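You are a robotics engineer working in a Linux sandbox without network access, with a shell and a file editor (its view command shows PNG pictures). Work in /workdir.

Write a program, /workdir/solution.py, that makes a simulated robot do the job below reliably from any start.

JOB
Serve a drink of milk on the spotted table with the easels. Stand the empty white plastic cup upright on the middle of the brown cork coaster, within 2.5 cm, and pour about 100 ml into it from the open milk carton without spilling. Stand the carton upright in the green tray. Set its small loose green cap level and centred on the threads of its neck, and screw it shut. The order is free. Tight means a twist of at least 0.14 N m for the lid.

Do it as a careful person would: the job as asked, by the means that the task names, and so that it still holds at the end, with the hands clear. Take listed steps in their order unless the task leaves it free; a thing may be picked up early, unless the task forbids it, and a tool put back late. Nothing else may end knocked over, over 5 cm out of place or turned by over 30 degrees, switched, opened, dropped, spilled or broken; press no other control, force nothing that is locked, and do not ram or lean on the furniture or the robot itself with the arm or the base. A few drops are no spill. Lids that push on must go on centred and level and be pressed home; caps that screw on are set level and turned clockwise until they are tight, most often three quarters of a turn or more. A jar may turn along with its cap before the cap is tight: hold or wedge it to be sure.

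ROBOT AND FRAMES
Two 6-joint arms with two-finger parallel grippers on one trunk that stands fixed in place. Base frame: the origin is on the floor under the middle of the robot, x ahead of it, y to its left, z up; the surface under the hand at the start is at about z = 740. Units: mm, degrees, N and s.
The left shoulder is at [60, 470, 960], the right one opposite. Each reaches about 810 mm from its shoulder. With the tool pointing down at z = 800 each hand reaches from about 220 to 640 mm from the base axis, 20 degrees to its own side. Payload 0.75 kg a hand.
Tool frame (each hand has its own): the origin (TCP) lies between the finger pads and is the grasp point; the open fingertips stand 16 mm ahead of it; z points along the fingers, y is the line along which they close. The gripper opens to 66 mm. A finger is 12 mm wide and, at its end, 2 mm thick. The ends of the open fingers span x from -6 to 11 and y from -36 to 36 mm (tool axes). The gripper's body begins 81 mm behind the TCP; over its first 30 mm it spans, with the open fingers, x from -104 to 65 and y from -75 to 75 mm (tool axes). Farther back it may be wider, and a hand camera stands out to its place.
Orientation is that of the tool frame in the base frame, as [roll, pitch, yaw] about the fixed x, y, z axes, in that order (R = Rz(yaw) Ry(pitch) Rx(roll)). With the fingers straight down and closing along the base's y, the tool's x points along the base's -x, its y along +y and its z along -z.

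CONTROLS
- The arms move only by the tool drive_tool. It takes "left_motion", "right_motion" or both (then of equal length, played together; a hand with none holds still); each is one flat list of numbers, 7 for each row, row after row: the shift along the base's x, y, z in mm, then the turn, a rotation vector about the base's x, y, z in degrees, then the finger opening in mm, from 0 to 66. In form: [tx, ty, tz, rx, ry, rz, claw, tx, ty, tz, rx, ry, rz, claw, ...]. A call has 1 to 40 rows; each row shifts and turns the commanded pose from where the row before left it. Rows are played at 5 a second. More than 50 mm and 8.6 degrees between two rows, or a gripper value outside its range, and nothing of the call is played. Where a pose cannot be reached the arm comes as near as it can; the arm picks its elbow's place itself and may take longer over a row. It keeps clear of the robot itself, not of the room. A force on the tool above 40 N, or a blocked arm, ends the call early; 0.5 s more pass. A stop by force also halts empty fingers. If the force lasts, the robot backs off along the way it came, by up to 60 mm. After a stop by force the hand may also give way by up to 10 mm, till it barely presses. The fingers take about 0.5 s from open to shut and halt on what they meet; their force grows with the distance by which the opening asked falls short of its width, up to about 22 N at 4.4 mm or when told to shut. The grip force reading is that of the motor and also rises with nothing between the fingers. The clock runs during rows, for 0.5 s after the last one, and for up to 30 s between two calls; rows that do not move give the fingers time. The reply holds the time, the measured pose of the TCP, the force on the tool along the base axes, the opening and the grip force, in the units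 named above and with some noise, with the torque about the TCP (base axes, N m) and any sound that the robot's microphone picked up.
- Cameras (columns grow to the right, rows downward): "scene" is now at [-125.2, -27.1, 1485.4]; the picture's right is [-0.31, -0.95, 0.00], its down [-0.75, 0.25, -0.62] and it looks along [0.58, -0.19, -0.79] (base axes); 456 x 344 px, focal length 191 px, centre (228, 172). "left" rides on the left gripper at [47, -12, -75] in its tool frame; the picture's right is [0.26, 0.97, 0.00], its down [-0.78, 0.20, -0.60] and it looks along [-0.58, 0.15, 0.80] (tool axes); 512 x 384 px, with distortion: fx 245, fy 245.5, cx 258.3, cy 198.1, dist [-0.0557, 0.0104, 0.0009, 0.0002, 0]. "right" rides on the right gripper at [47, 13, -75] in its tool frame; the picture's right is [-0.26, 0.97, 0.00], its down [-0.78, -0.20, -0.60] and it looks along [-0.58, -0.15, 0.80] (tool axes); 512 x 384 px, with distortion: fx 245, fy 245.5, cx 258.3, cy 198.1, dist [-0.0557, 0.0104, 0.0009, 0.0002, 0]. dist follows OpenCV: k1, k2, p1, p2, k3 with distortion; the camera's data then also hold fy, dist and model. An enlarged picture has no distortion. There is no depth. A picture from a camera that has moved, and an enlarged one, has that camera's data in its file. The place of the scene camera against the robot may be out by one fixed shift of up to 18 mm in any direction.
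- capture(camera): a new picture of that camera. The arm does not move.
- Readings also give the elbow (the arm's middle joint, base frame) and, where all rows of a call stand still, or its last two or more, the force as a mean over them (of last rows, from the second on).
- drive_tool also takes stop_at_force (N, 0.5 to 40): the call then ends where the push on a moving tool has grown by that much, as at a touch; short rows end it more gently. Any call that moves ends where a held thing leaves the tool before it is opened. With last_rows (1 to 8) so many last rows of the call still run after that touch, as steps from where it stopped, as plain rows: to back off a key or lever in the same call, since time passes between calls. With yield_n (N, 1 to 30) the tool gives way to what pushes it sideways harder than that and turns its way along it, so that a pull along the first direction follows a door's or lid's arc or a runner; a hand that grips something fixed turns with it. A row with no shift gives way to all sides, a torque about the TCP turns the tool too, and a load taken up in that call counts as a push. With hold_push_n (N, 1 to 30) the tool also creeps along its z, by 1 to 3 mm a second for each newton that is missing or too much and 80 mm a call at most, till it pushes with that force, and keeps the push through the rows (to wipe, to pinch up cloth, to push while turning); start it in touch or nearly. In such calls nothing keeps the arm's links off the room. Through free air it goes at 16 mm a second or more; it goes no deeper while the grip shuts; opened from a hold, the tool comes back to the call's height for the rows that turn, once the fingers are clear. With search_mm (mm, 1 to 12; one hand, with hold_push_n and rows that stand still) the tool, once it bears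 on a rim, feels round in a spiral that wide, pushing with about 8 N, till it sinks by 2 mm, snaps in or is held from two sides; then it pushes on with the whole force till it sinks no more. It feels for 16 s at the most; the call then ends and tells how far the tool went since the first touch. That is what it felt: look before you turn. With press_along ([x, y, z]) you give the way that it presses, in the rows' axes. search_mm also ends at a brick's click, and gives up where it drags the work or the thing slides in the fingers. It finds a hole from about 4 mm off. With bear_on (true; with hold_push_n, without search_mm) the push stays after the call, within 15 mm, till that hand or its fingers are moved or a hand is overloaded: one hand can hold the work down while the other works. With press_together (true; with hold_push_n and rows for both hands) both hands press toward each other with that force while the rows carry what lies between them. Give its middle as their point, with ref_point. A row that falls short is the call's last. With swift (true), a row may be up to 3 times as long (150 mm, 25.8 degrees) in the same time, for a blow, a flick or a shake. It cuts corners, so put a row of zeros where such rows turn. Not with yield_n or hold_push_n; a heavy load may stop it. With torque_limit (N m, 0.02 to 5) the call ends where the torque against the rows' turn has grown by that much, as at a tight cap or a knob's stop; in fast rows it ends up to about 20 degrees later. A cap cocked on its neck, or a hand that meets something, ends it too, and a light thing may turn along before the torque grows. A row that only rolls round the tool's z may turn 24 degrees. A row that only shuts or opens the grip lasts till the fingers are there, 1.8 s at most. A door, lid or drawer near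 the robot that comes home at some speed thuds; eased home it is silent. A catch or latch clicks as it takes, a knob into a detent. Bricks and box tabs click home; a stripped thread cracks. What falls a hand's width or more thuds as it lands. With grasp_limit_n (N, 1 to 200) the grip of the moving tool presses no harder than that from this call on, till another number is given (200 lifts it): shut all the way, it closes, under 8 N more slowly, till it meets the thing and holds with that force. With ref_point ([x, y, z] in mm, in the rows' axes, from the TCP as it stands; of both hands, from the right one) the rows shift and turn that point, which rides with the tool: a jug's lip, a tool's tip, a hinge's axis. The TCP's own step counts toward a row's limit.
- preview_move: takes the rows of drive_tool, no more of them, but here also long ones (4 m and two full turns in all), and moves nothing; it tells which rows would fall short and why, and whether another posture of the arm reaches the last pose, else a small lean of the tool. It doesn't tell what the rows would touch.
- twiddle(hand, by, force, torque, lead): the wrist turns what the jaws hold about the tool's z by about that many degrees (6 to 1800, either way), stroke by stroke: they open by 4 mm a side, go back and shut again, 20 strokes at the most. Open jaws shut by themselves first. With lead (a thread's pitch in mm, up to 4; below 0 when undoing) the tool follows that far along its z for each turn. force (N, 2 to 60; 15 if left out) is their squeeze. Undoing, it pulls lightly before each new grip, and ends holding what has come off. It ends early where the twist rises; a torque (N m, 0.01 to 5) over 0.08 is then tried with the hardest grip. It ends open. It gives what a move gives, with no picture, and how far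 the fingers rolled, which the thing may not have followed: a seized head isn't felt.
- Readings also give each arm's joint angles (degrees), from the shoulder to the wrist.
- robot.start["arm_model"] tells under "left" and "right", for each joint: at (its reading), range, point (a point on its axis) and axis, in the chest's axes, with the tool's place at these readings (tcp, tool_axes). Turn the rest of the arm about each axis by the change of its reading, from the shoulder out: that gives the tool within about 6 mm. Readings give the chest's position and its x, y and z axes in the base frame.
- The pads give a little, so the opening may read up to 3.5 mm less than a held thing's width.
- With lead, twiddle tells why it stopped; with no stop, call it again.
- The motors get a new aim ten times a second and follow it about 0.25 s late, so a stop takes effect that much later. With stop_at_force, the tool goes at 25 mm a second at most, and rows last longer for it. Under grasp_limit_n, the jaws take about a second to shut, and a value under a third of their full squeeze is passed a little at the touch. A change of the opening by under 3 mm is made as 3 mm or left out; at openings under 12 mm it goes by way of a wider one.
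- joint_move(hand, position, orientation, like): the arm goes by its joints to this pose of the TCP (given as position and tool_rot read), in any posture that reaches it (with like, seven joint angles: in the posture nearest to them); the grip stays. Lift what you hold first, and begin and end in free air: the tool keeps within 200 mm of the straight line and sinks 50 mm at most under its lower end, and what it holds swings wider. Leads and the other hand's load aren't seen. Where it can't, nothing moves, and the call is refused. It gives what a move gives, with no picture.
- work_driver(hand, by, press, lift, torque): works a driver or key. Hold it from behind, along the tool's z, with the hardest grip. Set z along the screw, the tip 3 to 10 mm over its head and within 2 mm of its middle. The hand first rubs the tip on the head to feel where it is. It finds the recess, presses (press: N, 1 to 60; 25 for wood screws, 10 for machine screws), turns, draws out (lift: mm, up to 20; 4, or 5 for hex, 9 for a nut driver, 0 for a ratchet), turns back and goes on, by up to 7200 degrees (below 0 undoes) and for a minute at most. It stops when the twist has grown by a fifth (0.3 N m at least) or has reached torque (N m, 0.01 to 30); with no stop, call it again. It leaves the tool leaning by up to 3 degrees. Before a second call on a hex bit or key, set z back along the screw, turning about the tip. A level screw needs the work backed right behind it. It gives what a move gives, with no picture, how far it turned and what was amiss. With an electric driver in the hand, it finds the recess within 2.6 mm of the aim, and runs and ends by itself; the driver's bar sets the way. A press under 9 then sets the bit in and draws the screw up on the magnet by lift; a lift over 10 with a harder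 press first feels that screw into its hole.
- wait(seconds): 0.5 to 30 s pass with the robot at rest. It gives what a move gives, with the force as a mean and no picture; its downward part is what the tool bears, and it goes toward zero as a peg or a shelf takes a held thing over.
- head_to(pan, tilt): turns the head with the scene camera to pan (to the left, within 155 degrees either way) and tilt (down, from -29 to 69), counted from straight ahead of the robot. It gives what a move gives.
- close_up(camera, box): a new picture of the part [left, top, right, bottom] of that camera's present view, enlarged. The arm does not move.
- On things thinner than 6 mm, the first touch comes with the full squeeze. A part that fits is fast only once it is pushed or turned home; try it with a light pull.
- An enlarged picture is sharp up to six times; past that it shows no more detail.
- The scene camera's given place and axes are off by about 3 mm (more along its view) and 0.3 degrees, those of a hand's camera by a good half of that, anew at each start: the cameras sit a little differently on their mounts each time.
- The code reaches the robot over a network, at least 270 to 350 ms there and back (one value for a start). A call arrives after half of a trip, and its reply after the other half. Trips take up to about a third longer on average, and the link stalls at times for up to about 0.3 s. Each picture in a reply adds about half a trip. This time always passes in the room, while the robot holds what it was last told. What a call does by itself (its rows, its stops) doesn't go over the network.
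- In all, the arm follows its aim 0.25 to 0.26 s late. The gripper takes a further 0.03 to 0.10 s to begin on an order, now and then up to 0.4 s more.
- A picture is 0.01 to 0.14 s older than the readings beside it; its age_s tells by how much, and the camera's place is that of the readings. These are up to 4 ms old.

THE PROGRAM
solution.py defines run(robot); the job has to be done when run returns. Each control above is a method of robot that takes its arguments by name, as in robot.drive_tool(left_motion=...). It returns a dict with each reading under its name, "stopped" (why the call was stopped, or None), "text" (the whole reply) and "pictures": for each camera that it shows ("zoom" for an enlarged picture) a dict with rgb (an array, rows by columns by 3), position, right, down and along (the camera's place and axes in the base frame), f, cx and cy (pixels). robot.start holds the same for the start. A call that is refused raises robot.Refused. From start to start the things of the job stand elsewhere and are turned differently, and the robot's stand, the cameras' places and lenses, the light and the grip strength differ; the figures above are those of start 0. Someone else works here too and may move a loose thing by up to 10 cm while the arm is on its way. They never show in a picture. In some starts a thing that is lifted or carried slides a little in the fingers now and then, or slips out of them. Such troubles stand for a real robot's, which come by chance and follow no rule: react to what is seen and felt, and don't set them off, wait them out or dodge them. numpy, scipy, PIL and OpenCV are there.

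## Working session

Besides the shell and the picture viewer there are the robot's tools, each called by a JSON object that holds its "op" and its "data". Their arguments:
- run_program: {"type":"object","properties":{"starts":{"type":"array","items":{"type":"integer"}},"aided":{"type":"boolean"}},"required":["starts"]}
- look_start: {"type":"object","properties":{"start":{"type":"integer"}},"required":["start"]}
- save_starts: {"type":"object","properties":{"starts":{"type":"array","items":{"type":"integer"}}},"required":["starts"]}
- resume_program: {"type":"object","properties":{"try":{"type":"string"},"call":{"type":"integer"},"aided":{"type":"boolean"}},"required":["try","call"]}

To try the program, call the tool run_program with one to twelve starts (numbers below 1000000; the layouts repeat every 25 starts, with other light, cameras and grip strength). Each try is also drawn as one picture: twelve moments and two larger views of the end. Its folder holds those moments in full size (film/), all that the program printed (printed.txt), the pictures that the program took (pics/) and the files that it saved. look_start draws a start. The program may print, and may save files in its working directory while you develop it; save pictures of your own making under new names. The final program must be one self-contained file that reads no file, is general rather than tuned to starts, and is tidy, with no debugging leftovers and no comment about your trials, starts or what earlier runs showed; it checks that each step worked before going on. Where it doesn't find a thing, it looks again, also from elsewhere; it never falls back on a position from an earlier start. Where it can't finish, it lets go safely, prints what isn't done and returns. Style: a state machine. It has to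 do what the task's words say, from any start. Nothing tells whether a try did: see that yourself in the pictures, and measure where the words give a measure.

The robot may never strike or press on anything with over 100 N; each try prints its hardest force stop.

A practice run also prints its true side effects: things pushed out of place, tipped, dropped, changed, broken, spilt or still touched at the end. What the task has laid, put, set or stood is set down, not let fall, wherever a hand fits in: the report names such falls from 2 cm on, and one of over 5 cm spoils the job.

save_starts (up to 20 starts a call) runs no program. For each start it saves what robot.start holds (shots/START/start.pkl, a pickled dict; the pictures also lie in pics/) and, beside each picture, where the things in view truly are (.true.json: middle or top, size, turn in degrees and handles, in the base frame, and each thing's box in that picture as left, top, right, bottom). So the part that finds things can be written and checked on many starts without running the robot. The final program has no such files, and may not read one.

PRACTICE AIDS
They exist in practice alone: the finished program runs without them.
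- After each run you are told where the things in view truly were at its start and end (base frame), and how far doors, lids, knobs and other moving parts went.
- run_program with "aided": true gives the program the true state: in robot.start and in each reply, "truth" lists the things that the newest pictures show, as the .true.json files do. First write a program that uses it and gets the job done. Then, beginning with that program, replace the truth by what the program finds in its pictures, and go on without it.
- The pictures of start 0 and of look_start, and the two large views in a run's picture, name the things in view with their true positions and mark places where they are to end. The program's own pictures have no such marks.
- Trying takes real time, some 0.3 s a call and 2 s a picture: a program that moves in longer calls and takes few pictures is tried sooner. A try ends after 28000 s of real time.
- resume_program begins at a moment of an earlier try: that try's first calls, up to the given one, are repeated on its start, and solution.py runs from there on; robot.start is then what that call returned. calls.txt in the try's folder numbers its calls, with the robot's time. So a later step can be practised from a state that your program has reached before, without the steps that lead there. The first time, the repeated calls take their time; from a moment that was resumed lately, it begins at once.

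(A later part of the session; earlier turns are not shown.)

```bash
cd /workdir; cat src/40_room.py src/45_milk.py src/50_plan.py
```

```text
# ---------------------------------------------------------------- the room

AMPLE, GOOD, FAIR, LEAST = 25.0, 14.0, 9.0, 2.0


class Room:
    """What the arms must keep clear of, as boxes with rounded upright edges; from `edge` on there is surely table."""

    def __init__(self):
        self.edge, self.brink = np.inf, None
        self.boxes = {"table": (Pose((600, 0, TABLE - 200)), (900, 2000, 200), 0)}

    def put_robot(self, front):
        """The robot's own body. Its platform hides the table's near edge from the scene camera, as far as the `brink`."""
        self.boxes["platform"] = (Pose((front - 300, 0, PLATFORM - 200)), (301, 700, 201), 0)
        self.boxes["head"] = (Pose((front - 335, 0, 1480)), (130, 130, 130), 130)
        self.brink = rectangle(40, 700, PLATFORM) + (front - 38, 0, 0)

    def put(self, kind, pose):
        self.edge = min(self.edge, kind.corners(pose)[:, 0].min())
        if kind is TRAY:
            for x, y in ((1, 0), (-1, 0), (0, 1), (0, -1)):
                self.boxes[f"tray {x} {y}"] = (pose @ Pose((98 * x, 78 * y, 12.5)), (2 if x else 100, 2 if y else 80, 12.5), 0)
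        else:
            self.boxes[kind.name] = (pose @ Pose((0, 0, kind.half[2])), kind.half, kind.half[0] * kind.round)
        if kind is CARTON:
            self.boxes["neck"] = (pose @ Pose((0, 0, CARTON_TOP)), (12, 12, NECK_TOP - CARTON_TOP), 12)

    def changed(self, kind, pose=None):
        """A copy of the room with one thing elsewhere, or gone."""
        room = copy.copy(self)
        room.boxes = {name: box for name, box in self.boxes.items() if name not in (kind.name, "neck" * (kind is CARTON))}
        if pose is not None:
            room.put(kind, pose)
        return room

    def put_easel(self, number, front, low, high):
        """A ledge with the frame behind it, a board that leans back from it, and a picture on the board."""
        middle, half = (low + high) / 2, (high - low) / 2
        board = Pose((front + 13, middle, TABLE + 25), about_y(34))
        self.boxes[f"frame {number}"] = (Pose((front + 170, middle, TABLE + 25)), (168, half, 28), 0)
        self.boxes[f"board {number}"] = (board @ Pose((25, 0, 190)), (25, half, 190), 0)
        self.boxes[f"picture {number}"] = (board @ Pose((0, np.sign(middle) * 85, 225)), (19, half, 225), 0)

    def distances(self, balls, names):
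        """How far each ball is from each of the named boxes."""
        poses, halves, rounds = zip(*(self.boxes[name] for name in names))
        rounds = np.array(rounds, float)[:, None]
        local = np.einsum("bnj,bji->bni", balls[:, :3] - np.array([pose.p for pose in poses])[:, None],
                          np.array([pose.R for pose in poses]))
        out = np.abs(local) - np.array(halves, float)[:, None]
        flat = out[..., :2] + rounds[..., None]
        out = np.stack([length(np.maximum(flat, 0)) + np.minimum(flat.max(-1), 0) - rounds, out[..., 2]], -1)
        return length(np.maximum(out, 0)) + np.minimum(out.max(-1), 0) - balls[:, 3]

    def vacant(self, points):
        """Which points on the table have no furniture on them."""
        balls = np.c_[points.reshape(-1, 3)[:, :2], np.tile((TABLE + 5, 0), (points.size // 3, 1))]
        return (self.distances(balls, list(self.boxes)).min(0) > 0).reshape(points.shape[:-1])

    def floor_gap(self, points):
        """How far points just above the table are from all that stands on it, and from its edge."""
        names = [name for name in self.boxes if name != "table"]
        return min(self.distances(np.c_[points, np.zeros(len(points))], names).min(), points[:, 0].min() - self.edge + GOOD + 20)

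    def gaps(self, arm, path, opening=66.0, load=None, near=(), other=None):
        """Least distance, at each posture of a path, to the boxes and to the `other` arm's balls.

        The fingers and the load may come `near` the named boxes.
        """
        names = list(self.boxes)
        balls = np.array([arm.balls(q, opening) for q in path])
        exempt = np.arange(balls.shape[1]) < 2 * len(arm.FINGER)
        if load is not None:
            carried = np.array([np.c_[arm.tool(q).apply(load), np.zeros(len(load))] for q in path])
            balls, exempt = np.concatenate([balls, carried], 1), np.r_[exempt, [True] * len(load)]
        gaps = self.distances(balls.reshape(-1, 4), names).reshape(len(names), len(path), -1)
        least = np.where((np.isin(names, near)[:, None] & exempt)[:, None], np.inf, gaps).min((0, 2))
        if other is not None:
            ours = balls[:, :, None]
            least = np.minimum(least, (length(ours[..., :3] - other[:, :3]) - ours[..., 3] - other[:, 3]).min((1, 2)) - 10)
        return least

    def merit(self, arm, path, *args, had=np.inf, **options):
        """How much room a path leaves, to things and to the arm's limits, in mm. Its start needs no more than it `had`."""
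        if path is None:
            return -np.inf
        gaps = self.gaps(arm, path, *args, **options)
        return min(gaps[int(gaps[0] > had - 6):].min(), 2 * arm.ease(path), AMPLE)

    def route(self, arm, goal, other, margin=30.0):
        """Postures, joined by straight joint moves, that take an empty hand to the goal posture; or None.

        Two trees grow from the ends towards random postures and each other. Near the ends, less room is asked.
        """
        ends = np.array([arm.q, goal])
        room_at_ends = self.gaps(arm, ends, arm.claw, other=other) - 2
        tools = np.array([arm.tool(q).p for q in ends])

        def reach(start, end):
            """The part of a straight move that is free."""
            path = np.linspace(start, end, int(np.abs(end - start).max() / 2.5) + 2)
            away = length(np.array([arm.tool(q).p for q in path])[:, None] - tools)
            need = np.minimum(margin, (room_at_ends + 0.12 * away).min(1))
            blocked = np.r_[False, self.gaps(arm, path[1:], arm.claw, other=other) < need[1:], True]
            return path[np.argmax(blocked) - 1], not blocked[:-1].any()

        def grow(tree, target):
            branch = min(tree, key=lambda branch: length((branch[-1] - target) * (3, 3, 2, 1, 1, 0.5)))
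            end, arrived = reach(branch[-1], target)
            tree.append(branch + [end])
            return arrived

        random = np.random.default_rng(0)
        low = np.maximum(ends.min(0) - (20, 40, 40, 20, 20, 20), arm.chain.low + arm.MARGIN)
        high = np.minimum(ends.max(0) + (20, 5, 10, 20, 20, 20), arm.chain.high - 5)
        trees = [[[q]] for q in ends]
        for attempt in range(500):
            ours, theirs = trees[attempt % 2], trees[1 - attempt % 2]
            if attempt:
                grow(ours, ours[0][0] + random.uniform(0.2, 1) * (random.uniform(low, high) - ours[0][0]))
            if grow(theirs, ours[-1][-1]):
                break
        else:
            return None
        stops, route = trees[0][-1] + trees[1][-1][-2::-1], [ends[0]]
        while len(stops) > 1:
            stops = stops[next((i for i in range(len(stops) - 1, 1, -1) if reach(stops[0], stops[i])[1]), 1):]
            route.append(stops[0])
        for part, joints, i in product((1, 0.5, 0.5, 0.3), ([2], [1], [0], [3, 4, 5]), range(1, len(route) - 1)):
            tighter = route[i].copy()
            tighter[joints] += part * ((route[i - 1] + route[i + 1]) / 2 - route[i])[joints]
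            if reach(route[i - 1], tighter)[1] and reach(tighter, route[i + 1])[1]:
                route[i] = tighter
        return route[1:]


def surface(kind):
    """Points that stand for a carried thing."""
    half_x, half_y, half_z = kind.half
    if kind.round:
        return np.r_[circle(half_x, 2 * half_z, 12), circle(0.7 * half_x, 0, 8)]
    ring = np.r_[rectangle(half_x, half_y), rectangle(half_x / 3, half_y), [[half_x, 0, 0], [-half_x, 0, 0]]]
    return np.concatenate([ring + z * UP for z in np.linspace(0, 2 * half_z, 8)])


# ---------------------------------------------------------------- the milk in the cup

def wall_radius(height):
    return 22.0 + 12.0 * height / CUP_HEIGHT


def volume_at(level):
    """Millilitres that fill the cup to a height above its foot."""
    floor = 2.0
    low, high = wall_radius(floor), wall_radius(level)
    return np.pi / 3000 * max(level - floor, 0) * (low ** 2 + low * high + high ** 2)


def far_wall(cup, eye, heights):
    """Points on the part of the inner wall that faces the eye, in rows of equal height."""
    angles = np.radians(heading_of(cup.p - eye) + np.linspace(-40, 40, 41))
    radii = wall_radius(heights)[:, None]
    return cup.p + np.stack([radii * np.cos(angles), radii * np.sin(angles), heights[:, None] + 0 * angles], -1)


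class Gauge:
    """Reads the milk's level on the cup's far wall: an edge, bright below, that the empty cup did not have."""

    HEIGHTS = np.arange(76, 2, -0.5)

    def __init__(self, cup, view, hiders):
        self.empty, self.seen = self.unroll(cup, view, hiders)

    def unroll(self, cup, view, hiders):
        """The wall's brightness by height and angle, and where it is in sight."""
        eye = view.pose.p
        wall = far_wall(cup, eye, self.HEIGHTS)
        pixels = view.project(wall)
        at_rim = view.on_level(pixels, cup.p[2] + CUP_HEIGHT)
        light = logs(view.sample(pixels)).mean(-1)
        lit = ndimage.binary_erosion(light > logs(np.percentile(view.rgb, 90) / 3), np.ones((5, 3)), border_value=1)
        seen = (length((at_rim - cup.p)[..., :2]) < CUP_RADIUS - 2.5) & ~hidden(view, wall, hiders) & lit
        return cv2.GaussianBlur(light, (0, 0), 1.5), seen

    def read(self, cup, view, hiders):
        """Millilitres in the cup; 0 while no level shows."""
        light, seen = self.unroll(cup, view, hiders)
        rise = light[6:] - light[:-6] - np.maximum(self.empty[6:] - self.empty[:-6], 0) * (self.seen[6:] & self.seen[:-6])
        rise = np.ma.masked_array(rise, ~(seen[6:] & seen[:-6]))
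        edge = np.where(rise.count(1) >= 10, np.ma.median(rise, 1).filled(0), 0)
        row = np.argmax(edge)
        return volume_at(self.HEIGHTS[row + 3]) if edge[row] > 0.07 else 0.0


# ---------------------------------------------------------------- planning

class Grasp:
    """A way to hold a thing: the tool's pose and the way out in the thing's frame, and what the fingers do.

    On the way in, the hand's camera looks at `shape` before it goes to each of the `stops`: a part
    of the way, and how exactly to stand there. A thing that slides by more than `give` is taken anew.
    """

    def __init__(self, kind, tool, way, opening, force, widths, penalty, stops, shape=None):
        self.kind, self.tool, self.way = kind, tool, np.array(way, float)
        self.stops, self.shape, self.depth_doubt = stops, shape or kind, 2.0 * (kind is CARTON)
        self.give, self.sway = {CARTON: (14.0, 2.0), CUP: (16.0, 1.2), CAP: (3.5, 0.5)}[kind]
        self.opening, self.force, self.widths, self.penalty = opening, force, widths, penalty
        self.before = tool.shifted(way)

    def holds(self, opening):
        return self.widths[0] < opening < self.widths[1]


def rim_grasp(side, pitch, flipped):
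    """A pinch of the cup's wall, leaning with it."""
    tool = Pose((-3, side * 31.5, 67), turn([-side * 6.5, 0, 0]) @ aimed((0, 0, 0), 0, pitch, flipped).R)
    return Grasp(CUP, tool, -58 * tool.R[:, 2], 32, 14, (0.8, 12), 0.6 * (80 - pitch) + 2 * (not flipped), ((0.6, 2.5), (0, None)))


TOP_GRASPS = [Grasp(CARTON, aimed((0, 0, 165), 0, pitch, flipped), (0, 0, 65), 66, 200, (54, 63.5),
                    0.12 * abs(pitch - 75) + 1.5 * (not flipped), ((0.85, None), (0.75, 0.9), (0.45, None), (0, None)))
              for pitch, flipped in product((72, 88, 55, 38), (True, False))]
SIDE_GRASPS = [Grasp(CARTON, aimed((-7, 0, 97), 0, pitch), (-62, 0, 15), 66, 200, (54, 63.5), 0.1 * pitch, ((1, 1.3), (0.65, None), (0, None)), CARTON_BODY)
               for pitch in (5, 17, 29)]
RIM_GRASPS = [rim_grasp(*choice) for choice in product((1, -1), (80, 70), (True, False))]
CAP_GRASPS = [Grasp(CAP, aimed((0, 0, 17.5), 0, 90), (0, 0, 40), 44, 19, (24, 30), 0, ((0.4, 1.2), (0, 1.2)))]

Load = namedtuple("Load", "grasp hold origin")
Pick = namedtuple("Pick", "merit arm grasp pose before at")
Slide = namedtuple("Slide", "merit poses end")
Carry = namedtuple("Carry", "merit slide poses end")
Pour = namedtuple("Pour", "merit bonus heading side ready")

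READY_TILT, FIRST_TILT, LAST_TILT = 66.0, 77.0, 110.0
CAP_HEADINGS = (15, -10, 40)
BENDS = [(0, 0.5), (70, 0.5), (-70, 0.5), (0, 0.15), (0, 0.85), (140, 0.5), (-140, 0.5)]
CARTON_SKIN = np.concatenate([np.linspace(a, b, 12) for z in (0, *range(112, 193, 8))
                              for a, b in zip(rectangle(45, 30.5, z), np.roll(rectangle(45, 30.5, z), 1, 0))])


def best_of(options, enough=GOOD):
    """The first option that is good enough, else the best that will do at all, else None."""
    best = None
    for option in options:
        if option is not None and option[0] > (best[0] if best else LEAST):
            best = option
            if option[0] >= enough:
                break
    return best


def plan_picks(room, arms, pose, grasps):
    """All ways to take a thing where it stands, the best first. `pose` in each is turned to suit the grasp."""
    kind, picks = grasps[0].kind, []
    near = kind.name, "neck", "coaster", "carton" if pose.p[2] > TABLE + CARTON_TOP else "table"
    for arm, grasp, yaw in product(arms, grasps, range(0, 360, 20 if kind.round else 180)):
        thing = pose @ Pose(R=about_z(yaw))
        for q in arm.postures(thing @ grasp.before):
            path = arm.line(q, thing @ grasp.tool, step=24)
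            merit = room.merit(arm, path, grasp.opening, near=near)
            if merit > LEAST:
                picks.append(Pick(merit, arm, grasp, thing, q, path[-1]))
    return sorted(picks, key=lambda pick: pick.grasp.penalty - pick.merit - 0.03 * pick.arm.ease(pick.at))


def lifting(arm, q):
    """How easily the arm lifts the carton from a posture."""
    rise = arm.line(q, arm.tool(q).shifted(45 * UP), step=24)
    return arm.reserve(rise + [rise[-1] - (0, 1, 0, 0, 0, 0)]) if rise else -np.inf


def plan_slide(room, arm, q, load, other):
    """How to draw a carton that stands too far out over the table, until the arm can lift it; or None."""
    start = arm.tool(q)

    def ways():
        yield Slide(lifting(arm, q), [], q)
        for distance, swerve in product((35, 70, 105), (0, 25, -25, 50, -50)):
            end = start.shifted(distance * about_z(heading_of(arm.chain.shoulder - start.p) + swerve)[:, 0] + 3 * UP)
            path = arm.line(q, end, step=24)
            if path:
                skin = [arm.tool(stop).apply(load) for stop in (path[len(path) // 2], path[-1])]
                yield Slide(min(room.merit(arm, path, 60, near=("table",), other=other), room.floor_gap(np.concatenate(skin)),
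                                arm.reserve(path, lifted=False), lifting(arm, path[-1])), [end], path[-1])

    return best_of(ways(), FAIR)


def plan_carry(room, arm, q, kind, hold, goal, other=None):
    """The lowest clear way for a held thing to a goal pose; `hold` is the tool's pose in the thing's frame."""
    load, slide = hold.local(surface(kind)), Slide(AMPLE, [], q)
    if kind is CARTON and arm.tool(q).apply(load)[:, 2].min() < TABLE + 15:
        slide = plan_slide(room, arm, q, load, other)
        if slide is None:
            return None
    ends = arm.tool(slide.end), goal @ hold
    across = np.cross(UP, ends[1].p - ends[0].p)
    across /= max(length(across), 1e-9)
    had = room.gaps(arm, [slide.end], 60, load, near=("table", "coaster"))[0]

    def ways():
        for height in (22, 45, 72, 108, 150, 228):
            high, over = (end.shifted(max(0, TABLE + height - end.apply(load)[:, 2].min()) * UP) for end in ends)
            rise = arm.line(slide.end, high, step=24)
            for bend, turned in BENDS if rise and arm.postures(over) else ():
                middle = Pose((high.p + over.p) / 2 + bend * across, high.towards(over, turned).R)
                way = arm.line(rise[-1], middle, over, step=24)
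                merit = room.merit(arm, way, 60, load, other=other, had=had)
                fall = merit > LEAST and arm.line(way[-1], ends[1], step=24)
                if fall:
                    merit = min(merit, slide.merit, room.merit(arm, rise + fall, 60, near=("table", "coaster"), other=other),
                                arm.reserve(rise + way + fall) if kind is CARTON else AMPLE)
                    yield Carry(merit, slide.poses, [high, middle, over], fall[-1])

    return best_of(ways(), min(GOOD + 2, slide.merit))


def in_tray(tray, carton, margin=0.0):
    return bool(np.all(np.abs(tray.local(CARTON.corners(carton))[:, :2]) < np.array([100, 80]) - margin))


def tray_spots(tray, most_yaw=105):
    """Poses for the carton that leave room to the tray's walls."""
    for yaw, x, y in product(range(0, most_yaw + 1, 15), (0, -18, 18, -36, 36), (0, -15, 15, -30, 30)):
        spot = standing(*(tray.p[:2] + (x, y)), TABLE + TRAY_FLOOR, yaw)
        if in_tray(tray, spot, 12):
            yield spot


def table_spots(room, at):
    """Poses for the carton on the table between tray and coaster, out of the cup's way."""
    room, skin = room.changed(CARTON), surface(CARTON)
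    across = np.linspace(at[TRAY].p, at[COASTER].p, 21)[8:15, :2]
    for yaw, x in product(range(0, 106, 15), (0, -30, 30, -60, 60, -90, 90, -120)):
        spots = [standing(*(place + (x, 0)), TABLE, yaw) for place in across]
        spots = [spot for spot in spots if room.floor_gap(spot.apply(skin)) > GOOD - 2 and length((spot.p - at[CUP].p)[:2]) > 130]
        yield from spots[:1] + spots[2:][-1:]


def spout(cup, pour, tilt):
    """The tilted carton's pose: its lip over the cup, its body just clear of the rim and well above the table."""
    R = about_z(pour.heading) @ about_y(tilt) @ about_z(-pour.side)
    lip = LIP_RADIUS * about_z(pour.side)[:, 0] + NECK_TOP * UP
    pose = Pose(cup.p - 8 * about_z(pour.heading)[:, 0] - R @ lip, R)
    points = pose.apply(CARTON_SKIN) - cup.p
    off_rim = np.maximum(length(points[:, :2]) - CUP_RADIUS - 6, 0)
    return pose.shifted(max(np.max(CUP_HEIGHT + 10 - 1.5 * off_rim - points[:, 2]), 70 - points[:, 2].min()) * UP)


def shadowed(eye, points, balls):
    """Which points have a ball in their line of sight."""
    return np.any(length(np.cross(balls[:, None, :3] - eye, unit(points - eye))) < balls[:, 3:] + 3, 0)


def plan_pours(room, arm, hold, cup, scene):
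    """All ways to tilt the carton over the cup with the milk's level in view, the best first.

    The bonus goes to a short fall of the milk, and to a carton whose top the scene camera sees.
    """
    load, eye, pours = hold.local(surface(CARTON)), scene.pose.p, []
    wall = far_wall(cup, eye, np.array([35.0, 52.0])).reshape(-1, 3)
    for heading, side in product(range(40, 290, 10), (90, -90, 75, -75, 60, -60)):
        pour = Pour(0, 0, heading, side, None)
        for q in arm.postures(spout(cup, pour, READY_TILT) @ hold):
            poses = [spout(cup, pour, tilt) for tilt in (FIRST_TILT, 92, LAST_TILT)]
            blocked = np.any([hidden(scene, wall, [CARTON.corners(pose, 4)]) for pose in poses], 0)
            path = arm.line(q, *[pose @ hold for pose in poses], step=24) if blocked.mean() < 0.4 else None
            merit = room.merit(arm, path, 60, load, near=("cup",))
            if merit > LEAST:
                balls = np.concatenate([arm.balls(stop, 60) for stop in (path[-1], path[-4])])
                blocked |= shadowed(eye, wall, balls)
                top = poses[1].apply(circle(30, CARTON_TOP, 12))
                seen = (1 - shadowed(eye, top, balls).mean()) * (poses[1].R[:, 2] @ unit(eye - top[0]) > 0.12)
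                fall = poses[1].apply(NECK_TOP * UP)[2] - LIP_RADIUS - cup.p[2] - CUP_HEIGHT
                pours.append(Pour(min(merit, arm.reserve(path + path[::-1]), AMPLE - 45 * blocked.mean()),
                                  0.2 * (56 - fall) + 2.5 * seen, heading, side, q))
    return sorted((pour for pour in pours if pour.merit > LEAST), key=lambda pour: -worth(pour, AMPLE) - 0.02 * pour.merit)


def worth(pour, merit):
    return min(pour.merit, merit, GOOD) + pour.bonus


def plan_way_to_pour(room, arm, q, hold, cup, pours):
    """The best of the pours that the carton can be carried to from posture q, as (merit, pour, carry), or None."""
    def ways():
        for pour in [pour for pour in pours if pour.ready[4] * q[4] > 0][:5]:
            carry = plan_carry(room, arm, q, CARTON, hold, spout(cup, pour, READY_TILT))
            if carry and np.abs(carry.end - pour.ready).max() < 5:
                yield worth(pour, carry.merit), pour, carry

    return best_of(ways())


def plan_serving(room, arm, spots, cup, scene, reach=lambda spot: (AMPLE,)):
    """A side pick of the carton, at one of the spots, that leads to a pour: (merit, pick, how it gets there), or None."""
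    empty = room.changed(CARTON).changed(CUP, cup)
    pours = {grasp: plan_pours(empty, arm, grasp.tool, cup, scene) for grasp in SIDE_GRASPS}

    def promise(pick):
        return min(pick.merit, max((worth(pour, AMPLE) for pour in pours[pick.grasp] if pour.ready[4] * pick.at[4] > 0), default=0))

    def ways():
        picks = [pick for spot in spots for pick in plan_picks(empty.changed(CARTON, spot), [arm], spot, SIDE_GRASPS) if promise(pick)]
        for pick in sorted(picks, key=lambda pick: pick.grasp.penalty - min(promise(pick), lifting(arm, pick.at)) - 0.03 * arm.ease(pick.at))[:60]:
            move = reach(pick.pose)
            if move:
                way = plan_way_to_pour(empty, arm, pick.at, pick.grasp.tool, cup, pours[pick.grasp])
                yield way and (min(pick.merit, move[0], way[1].merit, way[2].merit), pick, move)

    return best_of(islice(ways(), 15))


def plan_move(room, picks, goals, other=None):
    """The best pick and the goal to which it carries a thing, as (merit, pick, goal), or None."""
    def ways():
        for pick in picks:
            arm, grasp, empty = pick.arm, pick.grasp, room.changed(pick.grasp.kind)
            for goal in goals(pick.pose):
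                for q in arm.postures(goal @ grasp.before):
                    merit = q[4] * pick.at[4] > 0 and empty.merit(arm, arm.line(q, goal @ grasp.tool, step=24), near=("table", "coaster"))
                    if merit > LEAST:
                        carry = plan_carry(empty, arm, pick.at, grasp.kind, grasp.tool, goal, other)
                        yield carry and (min(pick.merit, carry.merit, merit), pick, goal)

    return best_of(islice(ways(), 8))


def carton_picks(room, arms, pose):
    """The ways to take the carton and move it, best from above."""
    picks = plan_picks(room, arms, pose, TOP_GRASPS) + plan_picks(room, arms, pose, SIDE_GRASPS)
    merits = {id(pick): plan_slide(room.changed(CARTON), pick.arm, pick.at, pick.grasp.tool.local(surface(CARTON)), None) for pick in picks}
    return sorted((pick for pick in picks if merits[id(pick)]), key=lambda pick: -min(merits[id(pick)].merit, pick.merit, GOOD))


def either_way(spots):
    return [spot @ Pose(R=about_z(yaw)) for spot in spots for yaw in (0, 180)]


def plan_staging(room, arms, at, cup, scene):
    """A move of the carton to where the right hand can take it to pour: (merit, pick, goal), or None."""
    picks = carton_picks(room, arms, at[CARTON])
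    plans = (plan_serving(room, arms[0], spots, cup, scene, lambda spot: plan_move(room, picks, lambda _: either_way([spot])))
             for spots in (tray_spots(at[TRAY]), table_spots(room, at)))
    serving = best_of(plans, FAIR + 2)
    return serving and (serving[0], *serving[2][1:])


def plan_storing(room, arms, at):
    """Any move of the carton into the tray: (merit, pick, goal), or None."""
    spots = either_way(tray_spots(at[TRAY], 165))
    return plan_move(room, carton_picks(room, arms, at[CARTON]), lambda pose: sorted(spots, key=lambda spot: abs(wrap(spot.yaw - pose.yaw)))[::5])


def over_neck(carton):
    """Poses for the cap from which it goes straight down onto the neck."""
    return [standing(*carton.apply((NECK_TOP + 20) * UP), heading) for heading in CAP_HEADINGS]


def waiting_places(tray):
    """Poses in which the cap waits, beside the tray, while the carton is stood there."""
    return [standing(*(tray.p + offset), heading) for offset in ((-20, 200, 275), (20, 150, 310)) for heading in CAP_HEADINGS]


def capping_merit(room, arms, carton, q):
    """How much room the left hand has to turn the cap while the right one holds the carton in posture q."""
    right, left = arms
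    above = left.postures(over_neck(carton)[0] @ CAP_GRASPS[0].tool)
    if not above:
        return -np.inf
    seated = left.chain.solve(left.chain.tool(above[0]).shifted(-25 * UP), above[0])
    rolls = [np.r_[seated[:5], roll] for roll in range(-180, 180, 20)]
    return min(room.gaps(left, rolls, 38, near=("carton", "neck"), other=right.balls(q, 60)).min(), 2 * left.ease(above[0]))


def plan_standing(room, arms, tray, start, grasp, hold, other):
    """A carry of the carton from the posture `start` to where in the tray it can be capped: (merit, carry, spot), or None."""
    right, room, stands = arms[0], room.changed(CARTON), []
    for spot in tray_spots(tray):
        there = room.changed(CARTON, spot)
        for q in right.postures(spot @ hold):
            merit = there.merit(right, right.line(q, (spot @ hold).shifted(spot.R @ grasp.way), step=24), near=("carton", "table"))
            if merit > LEAST and q[4] * start[4] > 0:
                merit = min(merit, capping_merit(there, arms, spot, q), right.reserve([q, q]), GOOD + 6)
                stands.append((merit + 0.03 * right.ease(q), merit, spot))
    stands = sorted((stand for stand in stands if stand[1] > LEAST), key=lambda stand: -stand[0])[:12]
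    ways = ((merit, plan_carry(room, right, start, CARTON, hold, spot, other), spot) for _, merit, spot in stands)
    return best_of((carry and (min(merit, carry.merit), carry, spot) for merit, carry, spot in ways),
                   min(GOOD, max((stand[1] for stand in stands), default=0)) - 2)
```

```bash
cd /workdir; cat src/60_skills.py
```

```text
# ---------------------------------------------------------------- looking and handling

class Eyes:
    """Keeps track of where the things stand."""

    SURE = {CARTON: 0.55, CUP: 0.5, TRAY: 0.35, COASTER: 0.35, CAP: 0.55}

    def __init__(self, robot):
        self.robot, self.cloth, self.at = robot, Cloth(), {}
        self.arms = self.right, self.left = Arm(robot, "right"), Arm(robot, "left")
        self.scene = self.furniture = None

    @property
    def room(self):
        room = self.furniture
        for kind, pose in self.at.items():
            room = room.changed(kind, pose)
        return room

    def zoom(self, point, radius):
        reply = self.robot.close_up(camera="scene", box=self.scene.box(np.array(point, float), radius))
        return View(reply["pictures"]["zoom"]).placed(self.scene.pose)

    def zoom_on(self, kind, pose):
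        return self.zoom(pose.apply(kind.level * UP), length(kind.half[:2]))

    def overview(self):
        return [self.zoom((430, y, TABLE), 250) for y in (260, -260)]

    def sight(self, arm):
        """A picture from a hand's camera, by which its readings are corrected as well."""
        picture = self.robot.capture(camera=arm.side)["pictures"][arm.side]
        if not arm.load or arm.load.grasp.kind is CAP:
            arm.sight(picture, self.cloth)
        return arm.view(picture)

    def hiders(self, kind, arms=True):
        """The tall things that may stand in front of this one, and the arms that hang over it."""
        poses = {**{arm.load.grasp.kind: arm.carried for arm in self.arms if arm.load}, **self.at}
        taller = {CARTON: (), CUP: (CARTON,)}.get(kind, (CARTON, CUP))
        hulls = [hull for arm in self.arms if arms for hull in arm.hulls()] + [self.furniture.brink] * arms
        return hulls + [tall.corners(poses[tall], 1) for tall in taller if tall in poses]

    def in_sight(self, kind):
        """The share of a thing's outline that nothing hides from the scene camera."""
        outline = self.at[kind].apply(silhouette(kind.parts[0][0], self.scene, self.at[kind])[0])
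        return 1 - hidden(self.scene, outline, self.hiders(kind)).mean()

    def level(self, kind, pose):
        """The height on which a thing stands at that place."""
        for support, top in ((TRAY, TRAY_FLOOR), (COASTER, COASTER_HEIGHT)):
            if kind not in (TRAY, COASTER) and support in self.at:
                if np.all(np.abs(self.at[support].local(pose.p)[:2]) < support.half[:2]):
                    return TABLE + top
        return TABLE

    def confirm(self, kind, guess, enough, view=None):
        """Takes the thing's pose from a close view of the guessed place, if enough of its outline shows there."""
        pose = standing(*guess.p[:2], self.level(kind, guess), guess.yaw)
        pose, share = kind.fit(pose, [view or self.zoom_on(kind, pose)], hiders=self.hiders(kind, view is None))
        if share > enough:
            self.at[kind] = pose
        return share > enough

    def search(self, kind, views, by_hand=False, enough=0.0):
        """Looks for a thing all over the table or, if it had a place, round that."""
        def possible(points):
            near = length((points - self.at[kind].p)[..., :2]) < 140 if kind in self.at else True
            return near & self.furniture.vacant(points)

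        found = kind.search(views, self.hiders(kind, not by_hand), possible)
        return found is not None and self.confirm(kind, found[0], max(self.SURE[kind], enough), views[0] if by_hand else None)

    def find(self, kind):
        """Looks for a thing where it was, then elsewhere. One whose place is hidden has stayed, unless it shows plainly."""
        if kind not in self.at:
            return self.search(kind, self.overview())
        sight = self.in_sight(kind)
        if sight > 0.3 and self.confirm(kind, self.at[kind], (self.SURE[kind] + 0.12) * min(sight / 0.8, 1)):
            return True
        return self.search(kind, self.overview(), enough=0.55 * (sight < 0.45)) or sight < 0.45

    def still_there(self, kind):
        """Raises if the thing is seen elsewhere than it was; tells whether it was found at all."""
        before, found = self.at[kind], self.find(kind)
        if length(self.at[kind].p - before.p) > 8:
            raise Trouble(f"the {kind.name} has been moved")
        return found

    def check_load(self, arm):
        """Makes sure that the hand still has its load, and learns from the hand's camera how that lies in the fingers."""
        grasp = arm.load.grasp
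        if not arm.holds:
            raise Trouble(f"the {grasp.kind.name} has slipped out")
        view = self.sight(arm)
        if grasp in SIDE_GRASPS:
            pose, share = CARTON_BODY.fit(arm.carried, [view], (6, 2, 0, 0, 6, 0))
            pose = pose if share > 0.25 else arm.carried
            arm.learn(pose @ Pose(-flap_shift(view, pose) * UP))
        else:
            pose, share = grasp.kind.refit(arm.carried, view, (4, 4, 4, grasp.sway, grasp.sway, 2 * (not grasp.kind.round)))
            arm.learn(pose if share > 0.4 else arm.carried)

    def check_carton(self, arm, view):
        """Learns from afar how far the carton has slid lengthwise, which its long edges don't tell the hand's camera.

        Along the line of sight the likeliest place is taken. What is left across the carton lies with the arm's readings.
        """
        expected, top = arm.carried, CARTON_TOP * UP
        pose, share = CARTON.refit(expected, view, (3, 3, 6, 0.5, 0.5, 0.5), arm.hulls())
        shift, sight = expected.local(pose.apply(top)) - top, top - expected.local(view.pose.p)
        weighted = sight * (1, 1, 0.1)
        shift -= sight * (weighted @ shift) / (weighted @ sight)
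        if share > 0.27:
            arm.learn(expected @ Pose(shift[2] * UP))
        if share > 0.6 and length(shift[:2]) > 2:
            arm.align(expected.R[:, :2] @ shift[:2])


class Hands(Eyes):
    """Moves the arms about, takes things and sets them down."""

    PARKING = {"right": (250, -560, 1080), "left": (230, 400, 1080)}
    LOOKOUTS = {"right": [(320, -260, 1040), (240, -80, 1020)], "left": [(220, 220, 1040), (260, 80, 1020)]}

    def other(self, arm):
        """The other arm and its load, as balls."""
        other = self.left if arm is self.right else self.right
        aloft = other.load and other.load.grasp.kind not in self.at
        load = other.carried.apply(surface(other.load.grasp.kind)) if aloft else np.zeros((0, 3))
        return np.r_[other.balls(other.q, other.opening), np.c_[load, np.full(len(load), 5.0)]]

    def free(self):
        return [arm for arm in self.arms if not arm.load]

    @staticmethod
    def swing(arm, q):
        """Goes straight to a posture; rows can't steer a straight wrist, so that stretch is left to joint moves."""
        path = np.linspace(arm.q, q, 30)
        straight = np.flatnonzero(abs(path[:, 4]) < 16)
        if len(straight):
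            first, last = max(straight[0] - 1, 0), min(straight[-1] + 1, len(path) - 1)
            if first:
                arm.follow(path[:first + 1], 1.15)
            for stop in np.linspace(path[first], path[last], int(np.abs(path[last] - path[first])[:3].max() / 35) + 2)[1:]:
                arm.jump(stop)
            path = path[last:]
        if len(path) > 1:
            arm.follow(path, 1.15)

    def travel(self, arm, goal, target=None):
        """Takes an empty hand to a posture. Bound for a `target`, it stops short to check on that and on its readings."""
        route = self.room.route(arm, goal, self.other(arm))
        if route is None:
            raise Trouble("no free way for the arm")
        for q in route[:-1]:
            self.swing(arm, q)
        if target:
            pose, there = arm.tool(goal), arm.balls(goal, 0)[:, :3]
            far = [q for q in np.linspace(arm.q, goal, 60)[5:] if length(arm.balls(q, 0)[:, :3] - there).max() > 70]
            if far:
                self.swing(arm, far[-1])
                self.sight(arm)
                goal = arm.chain.solve(pose.shifted(-arm.error[6:]), goal)
            if self.at[target].p[2] < TABLE + CARTON_TOP:
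                self.still_there(target)
        self.swing(arm, goal)

    def hover(self, arm, point):
        """Takes an empty hand, pointing down, to a place high above the table."""
        pose = aimed(point, 0, 90)
        if length(arm.pose.gap(pose)) > 30:
            self.travel(arm, max(arm.postures(pose), key=lambda q: q[4]))

    def park(self):
        for arm in self.free()[::-1]:
            self.hover(arm, self.PARKING[arm.side])

    def look_round(self, kind):
        """Looks for a thing with the free hands' cameras."""
        for arm in (self.free() if kind is not CAP else self.free()[::-1]):
            for point in self.LOOKOUTS[arm.side]:
                self.hover(arm, point)
                if self.search(kind, [self.sight(arm)], by_hand=True):
                    return self.park()
            self.park()
        raise Trouble(f"the {kind.name} can't be found")

    def aim(self, arm, grasp, pose):
        """The pose of a thing as the hand's camera sees it from close by."""
        kind, view = grasp.kind, self.sight(arm)
        seen, share = grasp.shape.fit(pose, [view], (5, 5, grasp.depth_doubt, 0, 0, 2 * (not kind.round)), (9, 6, 4, 2.5, 1.5, 1.5))
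        if share < 0.35:
            raise Trouble(f"the {kind.name} is not in front of the hand")
        return seen

    def take(self, pick):
        """Grips a thing where it stands. A grasp that fails ranks lower from then on."""
        arm, grasp, pose = pick.arm, pick.grasp, pick.pose
        arm.claw = grasp.opening
        grasp.penalty += 5
        self.travel(arm, pick.before, grasp.kind)
        arm.exit = arm.pose, grasp.opening
        for part, within in grasp.stops:
            pose = self.aim(arm, grasp, pose)
            stop = pose @ grasp.tool.shifted(part * grasp.way)
            arm.go(stop, speed=0.35, within=within)
            if length(arm.pose.p - stop.p) > 7.5:
                raise Trouble(f"the fingers did not get round the {grasp.kind.name}")
        arm.grip(0, grasp.force)
        if not grasp.holds(arm.opening):
            raise Trouble(f"the {grasp.kind.name} is not between the fingers")
        grasp.penalty -= 5
        arm.load, arm.exit, self.at[grasp.kind] = Load(grasp, pose.inverse() @ arm.pose, pose), None, pose

    def check_hold(self, arm):
        self.check_load(arm)
        if arm.load.grasp in SIDE_GRASPS:
            self.check_carton(arm, self.zoom_on(CARTON, arm.carried))

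    def carry(self, arm, carry):
        """Lifts the load and carries it on; one that doesn't come up well is put back."""
        kind, slide = arm.load.grasp.kind, arm.slide
        stood = self.at.pop(kind, None)
        for pose in carry.slide:
            arm.go(pose, speed=0.25, free=False)
        if stood:
            arm.load = arm.load._replace(origin=standing(*arm.carried.p[:2], self.level(kind, arm.carried), arm.carried.yaw))
        arm.go(carry.poses[0], speed=0.4, within=5)
        weak = arm.pose.p[2] < carry.poses[0].p[2] - 10
        if weak:
            arm.strength = min(arm.strength, arm.burden(arm.q)) - 0.3
            arm.relax()
        self.check_hold(arm)
        if stood and kind is not CAP and (weak or arm.slipping):
            self.set_down(arm, arm.load.origin)
            self.release(arm)
            raise Trouble(f"the {kind.name} did not come up with the hand")
        arm.go(*[pose.shifted(max(arm.slide - slide, 0) * UP) for pose in carry.poses[1:]], speed=0.7)
        self.check_hold(arm)

    def carry_to(self, arm, goals):
        """Carries the load to above the first goal that there is a good way to; returns that goal."""
        grasp, hold, _ = arm.load
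        room = self.room.changed(grasp.kind)
        ways = ((plan_carry(room, arm, arm.q, grasp.kind, hold, goal, self.other(arm)), goal) for goal in goals)
        best = best_of(carry and (carry.merit, carry, goal) for carry, goal in ways)
        if best is None:
            raise Trouble(f"no free way for the {grasp.kind.name}")
        self.carry(arm, best[1])
        return best[2]

    def set_down(self, arm, goal):
        """Lowers the load onto a place below it. The carton is felt to stand; a light thing would give way first."""
        kind, tool = arm.load.grasp.kind, goal @ arm.load.hold
        arm.go(tool.shifted(9 * UP), speed=0.35)
        if kind is not CARTON:
            arm.go(tool.shifted(-0.5 * UP), speed=0.25, free=False)
        elif not arm.lower(arm.carried.p[2] - goal.p[2], 5.0):
            raise Trouble("the carton finds nothing to stand on")
        arm.relax()
        self.at[kind] = standing(*arm.carried.p[:2], goal.p[2], arm.carried.yaw)

    def release(self, arm):
        """Opens the hand and backs it out the way it came."""
        if arm.load:
            grasp = arm.load.grasp
            arm.load, arm.exit = None, (arm.pose @ grasp.tool.inverse() @ grasp.before, grasp.opening)
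        if arm.exit:
            (pose, opening), arm.exit = arm.exit, None
            arm.grip(opening)
            arm.go(pose, speed=0.4)
```

```bash
cd /workdir; cat src/70_job.py
```

```text
# ---------------------------------------------------------------- the job

class Job(Hands):
    """The state machine. Each state is a method that returns the next one; `choose` goes by what is seen."""

    DRINK, ENOUGH, TIGHT = 100.0, 88.0, 0.22

    def __init__(self, robot):
        super().__init__(robot)
        self.gauge, self.milk, self.goal, self.turned = None, 0.0, None, 0.0
        self.staged = self.served = self.seated = self.shut = False

    def work(self):
        state, visits = self.begin, Counter()
        while state and visits[state] < (60 if state in (self.choose, self.survey, self.recover) else 8):
            visits[state] += 1
            try:
                state = state()
            except Exception as trouble:
                print(f"{state.__name__}: {trouble}")
                visits[state] += 11 * (state in (self.survey, self.recover))
                state = self.recover
        self.wind_up()

    def off_centre(self):
        return length((self.at[CUP].p - self.at[COASTER].p)[:2])

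    def holding(self, grasps):
        return next((arm for arm in self.arms if arm.load and arm.load.grasp in grasps), None)

    def supported(self, arm):
        """Whether a hand's load would stay where it is without the hand."""
        return arm.load.grasp.kind in self.at or arm.load.grasp.kind is CAP and self.seated

    # ---- finding out what is to do

    def begin(self):
        """Ties cameras and arms to the cloth, clears the view, and maps the furniture."""
        pictures = self.robot.start["pictures"]
        if self.scene is None and self.cloth.locate([View(pictures["scene"])], 1.0, 14):
            for arm in self.arms:
                arm.sight(pictures[arm.side], self.cloth)
        for arm in self.arms:
            arm.jump(arm.chain.solve(aimed(self.PARKING[arm.side], 0, 90), arm.q))
        self.robot.head_to(pan=0, tilt=50)
        self.scene = View(self.robot.capture(camera="scene")["pictures"]["scene"])
        views = self.overview()
        located = self.cloth.locate(views, 1.0, 17)
        if located is None:
            raise Trouble("the spotted table is not in view")
        self.scene = self.scene.placed(located[0])
        views = [view.placed(located[0]) for view in views]
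        for arm in self.arms:
            if arm.sighted_at is None:
                self.sight(arm)
        self.furniture = Room()
        self.furniture.put_robot(find_platform(views[0]))
        self.search(CARTON, views)
        for number, easel in enumerate(find_easels(views, self.hiders(CUP, arms=False))):
            self.furniture.put_easel(number, *easel)
        for kind in KINDS[1:]:
            self.search(kind, views)
        for kind in KINDS:
            if kind not in self.at:
                self.look_round(kind)
        return self.choose

    def survey(self):
        """Finds all things anew that no hand holds."""
        self.park()
        held = [arm.load.grasp.kind for arm in self.arms if arm.load]
        for kind in KINDS:
            if kind not in held and not (kind is CAP and self.find_cap_on_neck()) and not self.find(kind):
                self.at.pop(kind, None)
                self.look_round(kind)
        return self.choose

    def find_cap_on_neck(self):
        """Looks whether the cap, once it has left the table, sits on the neck."""
        if CARTON in self.at and (self.seated or CAP not in self.at):
            self.at.pop(CAP, None)
            self.seated = shows_cap(self.zoom_on(CARTON, self.at[CARTON]), self.at[CARTON])
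            self.shut &= self.seated
            if self.seated and not self.shut:
                self.at[CAP] = standing(*self.at[CARTON].apply((NECK_TOP - 6) * UP))
        return self.seated

    def choose(self):
        cup_placed = CUP in self.at and self.off_centre() < (22 if self.milk else 14)
        carton_placed = CARTON in self.at and in_tray(self.at[TRAY], self.at[CARTON], 2)
        arm, has_cap = self.holding(TOP_GRASPS + SIDE_GRASPS), self.holding(CAP_GRASPS)
        if self.holding(RIM_GRASPS):
            return self.set_cup
        if arm and (self.goal or not self.served and (arm.slipping or not cup_placed)):
            return self.put_carton_down()
        if not self.served:
            if arm:
                return self.pour
            return self.stage_carton if not self.staged else self.take_carton if cup_placed else self.take_cup
        if not (self.seated or has_cap):
            return self.take_cap
        if arm:
            if not carton_placed:
                return self.stand_carton
            if self.shut:
                return self.let_go
            return self.take_cap if not has_cap else self.screw_cap if self.seated else self.seat_cap
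        if not self.shut:
            return self.take_carton
        if not cup_placed:
            return self.take_cup
        return None if carton_placed else self.store_carton

    def put_carton_down(self):
        return self.let_go if CARTON in self.at else self.set_carton

    def recover(self):
        """Frees the hands whose loads are gone or need no hand, and takes a loose cap out of the carton's way."""
        for arm in self.arms[::-1]:
            arm.read(self.robot.wait(seconds=0.5))
            if not arm.holds or self.supported(arm):
                arm.slack = arm.unloaded_slack = np.zeros(6)
                self.release(arm)
            elif arm.load.grasp.kind is CAP:
                self.carry_to(arm, waiting_places(self.at[TRAY]))
        return self.survey if self.furniture else self.begin

    # ---- moving the carton: that clears the cup's way, and turns the carton for the pouring hand

    def stage_carton(self):
        """Moves the carton if that makes it easier to move the cup and to pour."""
        room, cup = self.room, self.at[COASTER].at_height(TABLE + COASTER_HEIGHT)
        plans = [plan_serving(room, self.right, [self.at[CARTON]], cup, self.scene)]
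        if self.off_centre() > 14:
            plans.append(self.plan_cup())
        merit = min(plan[0] if plan else 0 for plan in plans) - 5 * (min(map(self.in_sight, (CUP, COASTER))) < 0.8)
        move = merit < GOOD and plan_staging(room, self.free(), self.at, cup, self.scene)
        if move and move[0] > merit + 2:
            return self.move_carton(move)
        self.staged = True
        return self.choose if merit > LEAST else self.store_carton

    def store_carton(self):
        move = plan_storing(self.room, self.free(), self.at)
        if move is None:
            raise Trouble("no way to move the carton")
        return self.move_carton(move)

    def move_carton(self, move):
        _, pick, self.goal = move
        self.take(pick)
        return self.set_carton

    def free_places(self, load, goal=None):
        """Where a load can be put: at its goal or else where it came from; failing that, in the tray or near by."""
        kind, room = load.grasp.kind, self.room.changed(load.grasp.kind)
        places = [goal or load.origin, *islice(tray_spots(self.at[TRAY], 360), 0, None, 13),
                  *(load.origin.shifted(shift).at_height(TABLE) for shift in circle(90, 0, 8))]
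        return [place for place in places if room.floor_gap(place.apply(surface(kind))) > 4]

    def set_carton(self):
        arm = self.holding(TOP_GRASPS + SIDE_GRASPS)
        goal = self.carry_to(arm, self.free_places(arm.load, self.goal))
        self.still_there(TRAY)
        self.set_down(arm, goal)
        self.staged = True
        return self.let_go

    # ---- the cup

    def cup_goals(self, cup):
        return [standing(*self.at[COASTER].p[:2], TABLE + COASTER_HEIGHT, cup.yaw + swivel) for swivel in (0, -40, 40)]

    def plan_cup(self):
        return plan_move(self.room, plan_picks(self.room, self.free(), self.at[CUP], RIM_GRASPS), self.cup_goals)

    def take_cup(self):
        move = self.plan_cup()
        if (move is None or move[0] < FAIR) and not in_tray(self.at[TRAY], self.at[CARTON]):
            return self.store_carton
        if move is None:
            raise Trouble("no way to move the cup")
        self.take(move[1])
        return self.set_cup

    def set_cup(self):
        arm = self.holding(RIM_GRASPS)
        self.find(COASTER)
        goal = self.carry_to(arm, self.cup_goals(arm.carried))
        self.still_there(COASTER)
        self.set_down(arm, goal)
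        return self.let_go

    # ---- the milk

    def take_carton(self):
        """Takes the carton by its sides: to pour from it, or to hold it while it is capped."""
        room, carton = self.room, self.at[CARTON]
        if self.served:
            picks = plan_picks(room, [self.right], carton, SIDE_GRASPS)[:4]
            plan = best_of(((min(pick.merit, self.capping_prospect(pick)), pick) for pick in picks), FAIR)
        else:
            plan = plan_serving(room, self.right, [carton], self.at[CUP], self.scene)
        if plan is None:
            return self.stage_carton
        self.goal = None
        self.take(plan[1])
        return self.choose

    def capping_prospect(self, pick):
        if in_tray(self.at[TRAY], pick.pose, 2):
            return capping_merit(self.room, self.arms, pick.pose, pick.at)
        plan = plan_standing(self.room, self.arms, self.at[TRAY], pick.at, pick.grasp, pick.grasp.tool, self.other(self.right))
        return plan[0] if plan else 0

    def pour(self):
        arm, room = self.right, self.room.changed(CARTON)
        cup, hold = self.at[CUP], arm.load.hold
        way = plan_way_to_pour(room, arm, arm.q, hold, cup, plan_pours(room, arm, hold, cup, self.scene))
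        if way is None:
            self.staged = False
            return self.put_carton_down()
        _, pour, carry = way
        self.carry(arm, carry)
        if not arm.slipping:
            if not self.still_there(CUP):
                raise Trouble("the cup is not to be seen")
            try:
                self.fill(pour)
            finally:
                if arm.holds:
                    arm.go(*[spout(cup, pour, tilt) @ arm.load.hold for tilt in (FIRST_TILT, READY_TILT)], speed=0.6)
        return self.choose

    def tilt_to(self, pour, tilt, speed=0.4):
        """Tilts the carton over the cup and looks: how it lies in the hand, and how much milk there is."""
        arm, cup = self.right, self.at[CUP]
        arm.go(spout(cup, pour, tilt) @ arm.load.hold, speed=speed)
        self.check_load(arm)
        view = self.zoom(cup.p + 95 * UP, 66)
        self.check_carton(arm, view)
        hiders = [CARTON.corners(arm.carried, 3), *arm.hulls()]
        if tilt <= READY_TILT and not self.milk:
            self.gauge = Gauge(cup, view, hiders)
        return self.gauge.read(cup, view, hiders)

    def fill(self, pour):
        """Tilts on by small steps, keeps the flow to a thin stream, stops ahead of the mark, and reads the level at rest."""
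        tilt, flow = FIRST_TILT, 0.0
        self.tilt_to(pour, READY_TILT)
        for _ in range(80):
            since = self.right.time
            seen = self.tilt_to(pour, tilt)
            span = self.right.time - since
            if self.milk:
                surprise = np.clip(seen - self.milk - flow * span, -10, 20) if seen else 0.0
                self.milk, flow = self.milk + flow * span + 0.7 * surprise, max(flow + 0.4 * surprise / span, 0)
            elif seen:
                self.milk, flow = seen, np.clip(seen / 7, 4, 8)
            dry = tilt >= LAST_TILT and flow < 0.5
            if self.milk + (0.5 + span / 2) * flow > self.DRINK or dry:
                self.tilt_to(pour, tilt - 14, speed=1.0)
                self.robot.wait(seconds=3)
                self.milk, flow = self.tilt_to(pour, tilt - 14) or self.tilt_to(pour, tilt - 7) or seen, 0.0
                self.served = self.milk > self.ENOUGH or dry
                if self.served:
                    return
            else:
                wanted = np.clip((self.DRINK - self.milk) / 7, 3, 5.5)
                step = np.clip(0.5 + 0.2 * (wanted - flow), 0, 1.5) if self.milk else 0.9
                tilt = min(tilt + step, LAST_TILT)
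        raise Trouble("the cup does not fill")

    def stand_carton(self):
        arm = self.right
        if self.left.load:
            self.carry_to(self.left, waiting_places(self.at[TRAY]))
        self.find(TRAY)
        plan = plan_standing(self.room, self.arms, self.at[TRAY], arm.q, arm.load.grasp, arm.load.hold, self.other(arm))
        if plan is None:
            return self.put_carton_down()
        self.carry(arm, plan[1])
        self.still_there(TRAY)
        self.set_down(arm, plan[2])
        if not self.find(CARTON):
            self.release(arm)
            raise Trouble("the carton does not stand as it should")
        return self.choose

    # ---- the cap

    def take_cap(self):
        """Takes the cap where it sits on the neck, or from the table before the carton crowds it."""
        if not self.seated and not self.find(CAP):
            raise Trouble("the cap is not to be seen")
        picks = plan_picks(self.room, [self.left], self.at[CAP], CAP_GRASPS)
        if self.seated:
            plan = best_of((pick.merit, pick) for pick in picks)
        else:
            plan = plan_move(self.room, picks, lambda _: waiting_places(self.at[TRAY])[::2], self.other(self.left))
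        if plan is None:
            raise Trouble("no way to take the cap")
        self.take(plan[1])
        return self.choose

    def measure_cap(self):
        """Sees cap and neck from two sides; returns the shift that would lay the cap's rim on the neck's."""
        arm = self.left
        views = [self.sight(arm), self.zoom_on(CARTON, self.at[CARTON].shifted(20 * UP))]
        cap, share = CAP.fit(arm.carried, views, (4, 4, 4, 0.5, 0.5, 0))
        carton, carton_share = CARTON.fit(self.at[CARTON], views, (4, 4, 4, 1, 1, 2), hiders=[CAP.corners(cap)])
        if share < 0.3 or carton_share < 0.3:
            raise Trouble("cap and neck are not both to be seen")
        arm.load, self.at[CARTON] = arm.load._replace(hold=cap.inverse() @ arm.pose), carton
        return carton.apply(NECK_TOP * UP) - cap.p

    def seat_cap(self):
        """Lays the cap on the threads: it has to come to rest below the neck's rim."""
        arm = self.left
        self.find(CARTON)
        self.carry_to(arm, over_neck(self.at[CARTON]))
        level = aimed((0, 0, 0), arm.carried.yaw, 90).R
        for _ in range(4):
            for height in (12, 4):
                arm.go(Pose(self.measure_cap() + arm.pose.p + height * UP, level), speed=0.3, within=0.8)
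            arm.lower(9, 3.0)
            miss = self.measure_cap()
            if miss[2] > 2.5 and length(miss[:2]) < 3:
                self.seated, self.turned = True, 0.0
                return self.screw_cap
            arm.go(arm.pose.shifted(14 * UP), speed=0.3)
        raise Trouble("the cap does not go onto the threads")

    def regrip_cap(self):
        """Takes the seated cap anew, at the full depth and with the wrist turned back."""
        arm = self.left
        arm.relax()
        arm.grip(arm.load.grasp.opening - 6)
        arm.roll(min(arm.read_q[5] - 90, 0))
        if arm.slide > 1.5:
            arm.go(arm.pose.shifted(-arm.slide * UP), speed=0.2, within=0.8)
            arm.load = arm.load._replace(hold=arm.load.grasp.tool)
        arm.grip(0, arm.load.grasp.force)

    def screw_cap(self):
        """Turns the cap until its twist says tight twice running. One that binds at once is cocked, and is set anew."""
        arm, twists = self.left, [0.0, 0.0]
        self.at.pop(CAP, None)
        while min(twists[-2:]) < self.TIGHT and twists[-1] < 1.7 * self.TIGHT:
            if self.turned > 900 or not arm.holds:
                self.seated = False
                raise Trouble("the cap does not get tight")
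            travel = arm.read_q[5] - arm.chain.low[5] - 12
            if travel < 10 or arm.slipping:
                self.regrip_cap()
            else:
                step = min(travel, 45 if self.turned < 180 and twists[-1] < 0.1 else 12 if twists[-1] < 0.18 else 7)
                arm.roll(step)
                self.turned += step
                twists.append(arm.twist)
        if self.turned < 130:
            arm.roll(-self.turned - 30)
            self.seated = False
            raise Trouble("the cap is cocked")
        self.shut = True
        return self.let_go

    # ---- the end

    def let_go(self):
        for arm in self.arms[::-1]:
            if arm.load and self.supported(arm):
                arm.relax()
                self.release(arm)
        self.goal = None
        return self.survey

    def wind_up(self):
        """Puts down what is still held, and tells what is not done."""
        for arm in sorted(self.arms, key=lambda arm: arm.holds and not self.supported(arm)):
            try:
                if arm.holds and not self.supported(arm):
                    self.set_down(arm, self.carry_to(arm, self.free_places(arm.load)))
                self.release(arm)
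                self.hover(arm, self.PARKING[arm.side])
            except Exception as trouble:
                print(f"the {arm.side} hand could not be freed: {trouble}")
        known = self.at.keys()
        done = {"the cup is not on the coaster": {CUP, COASTER} <= known and self.off_centre() < 25,
                f"the cup holds only {self.milk:.0f} ml": self.milk > self.ENOUGH,
                "the carton is not in the tray": {CARTON, TRAY} <= known and in_tray(self.at[TRAY], self.at[CARTON]),
                "the cap is not screwed on": self.shut}
        missing = [words for words, true in done.items() if not true]
        print("Not done: " + "; ".join(missing) if missing else f"Done: {self.milk:.0f} ml served, carton shut and in the tray.")


def run(robot):
    Job(robot).work()
```

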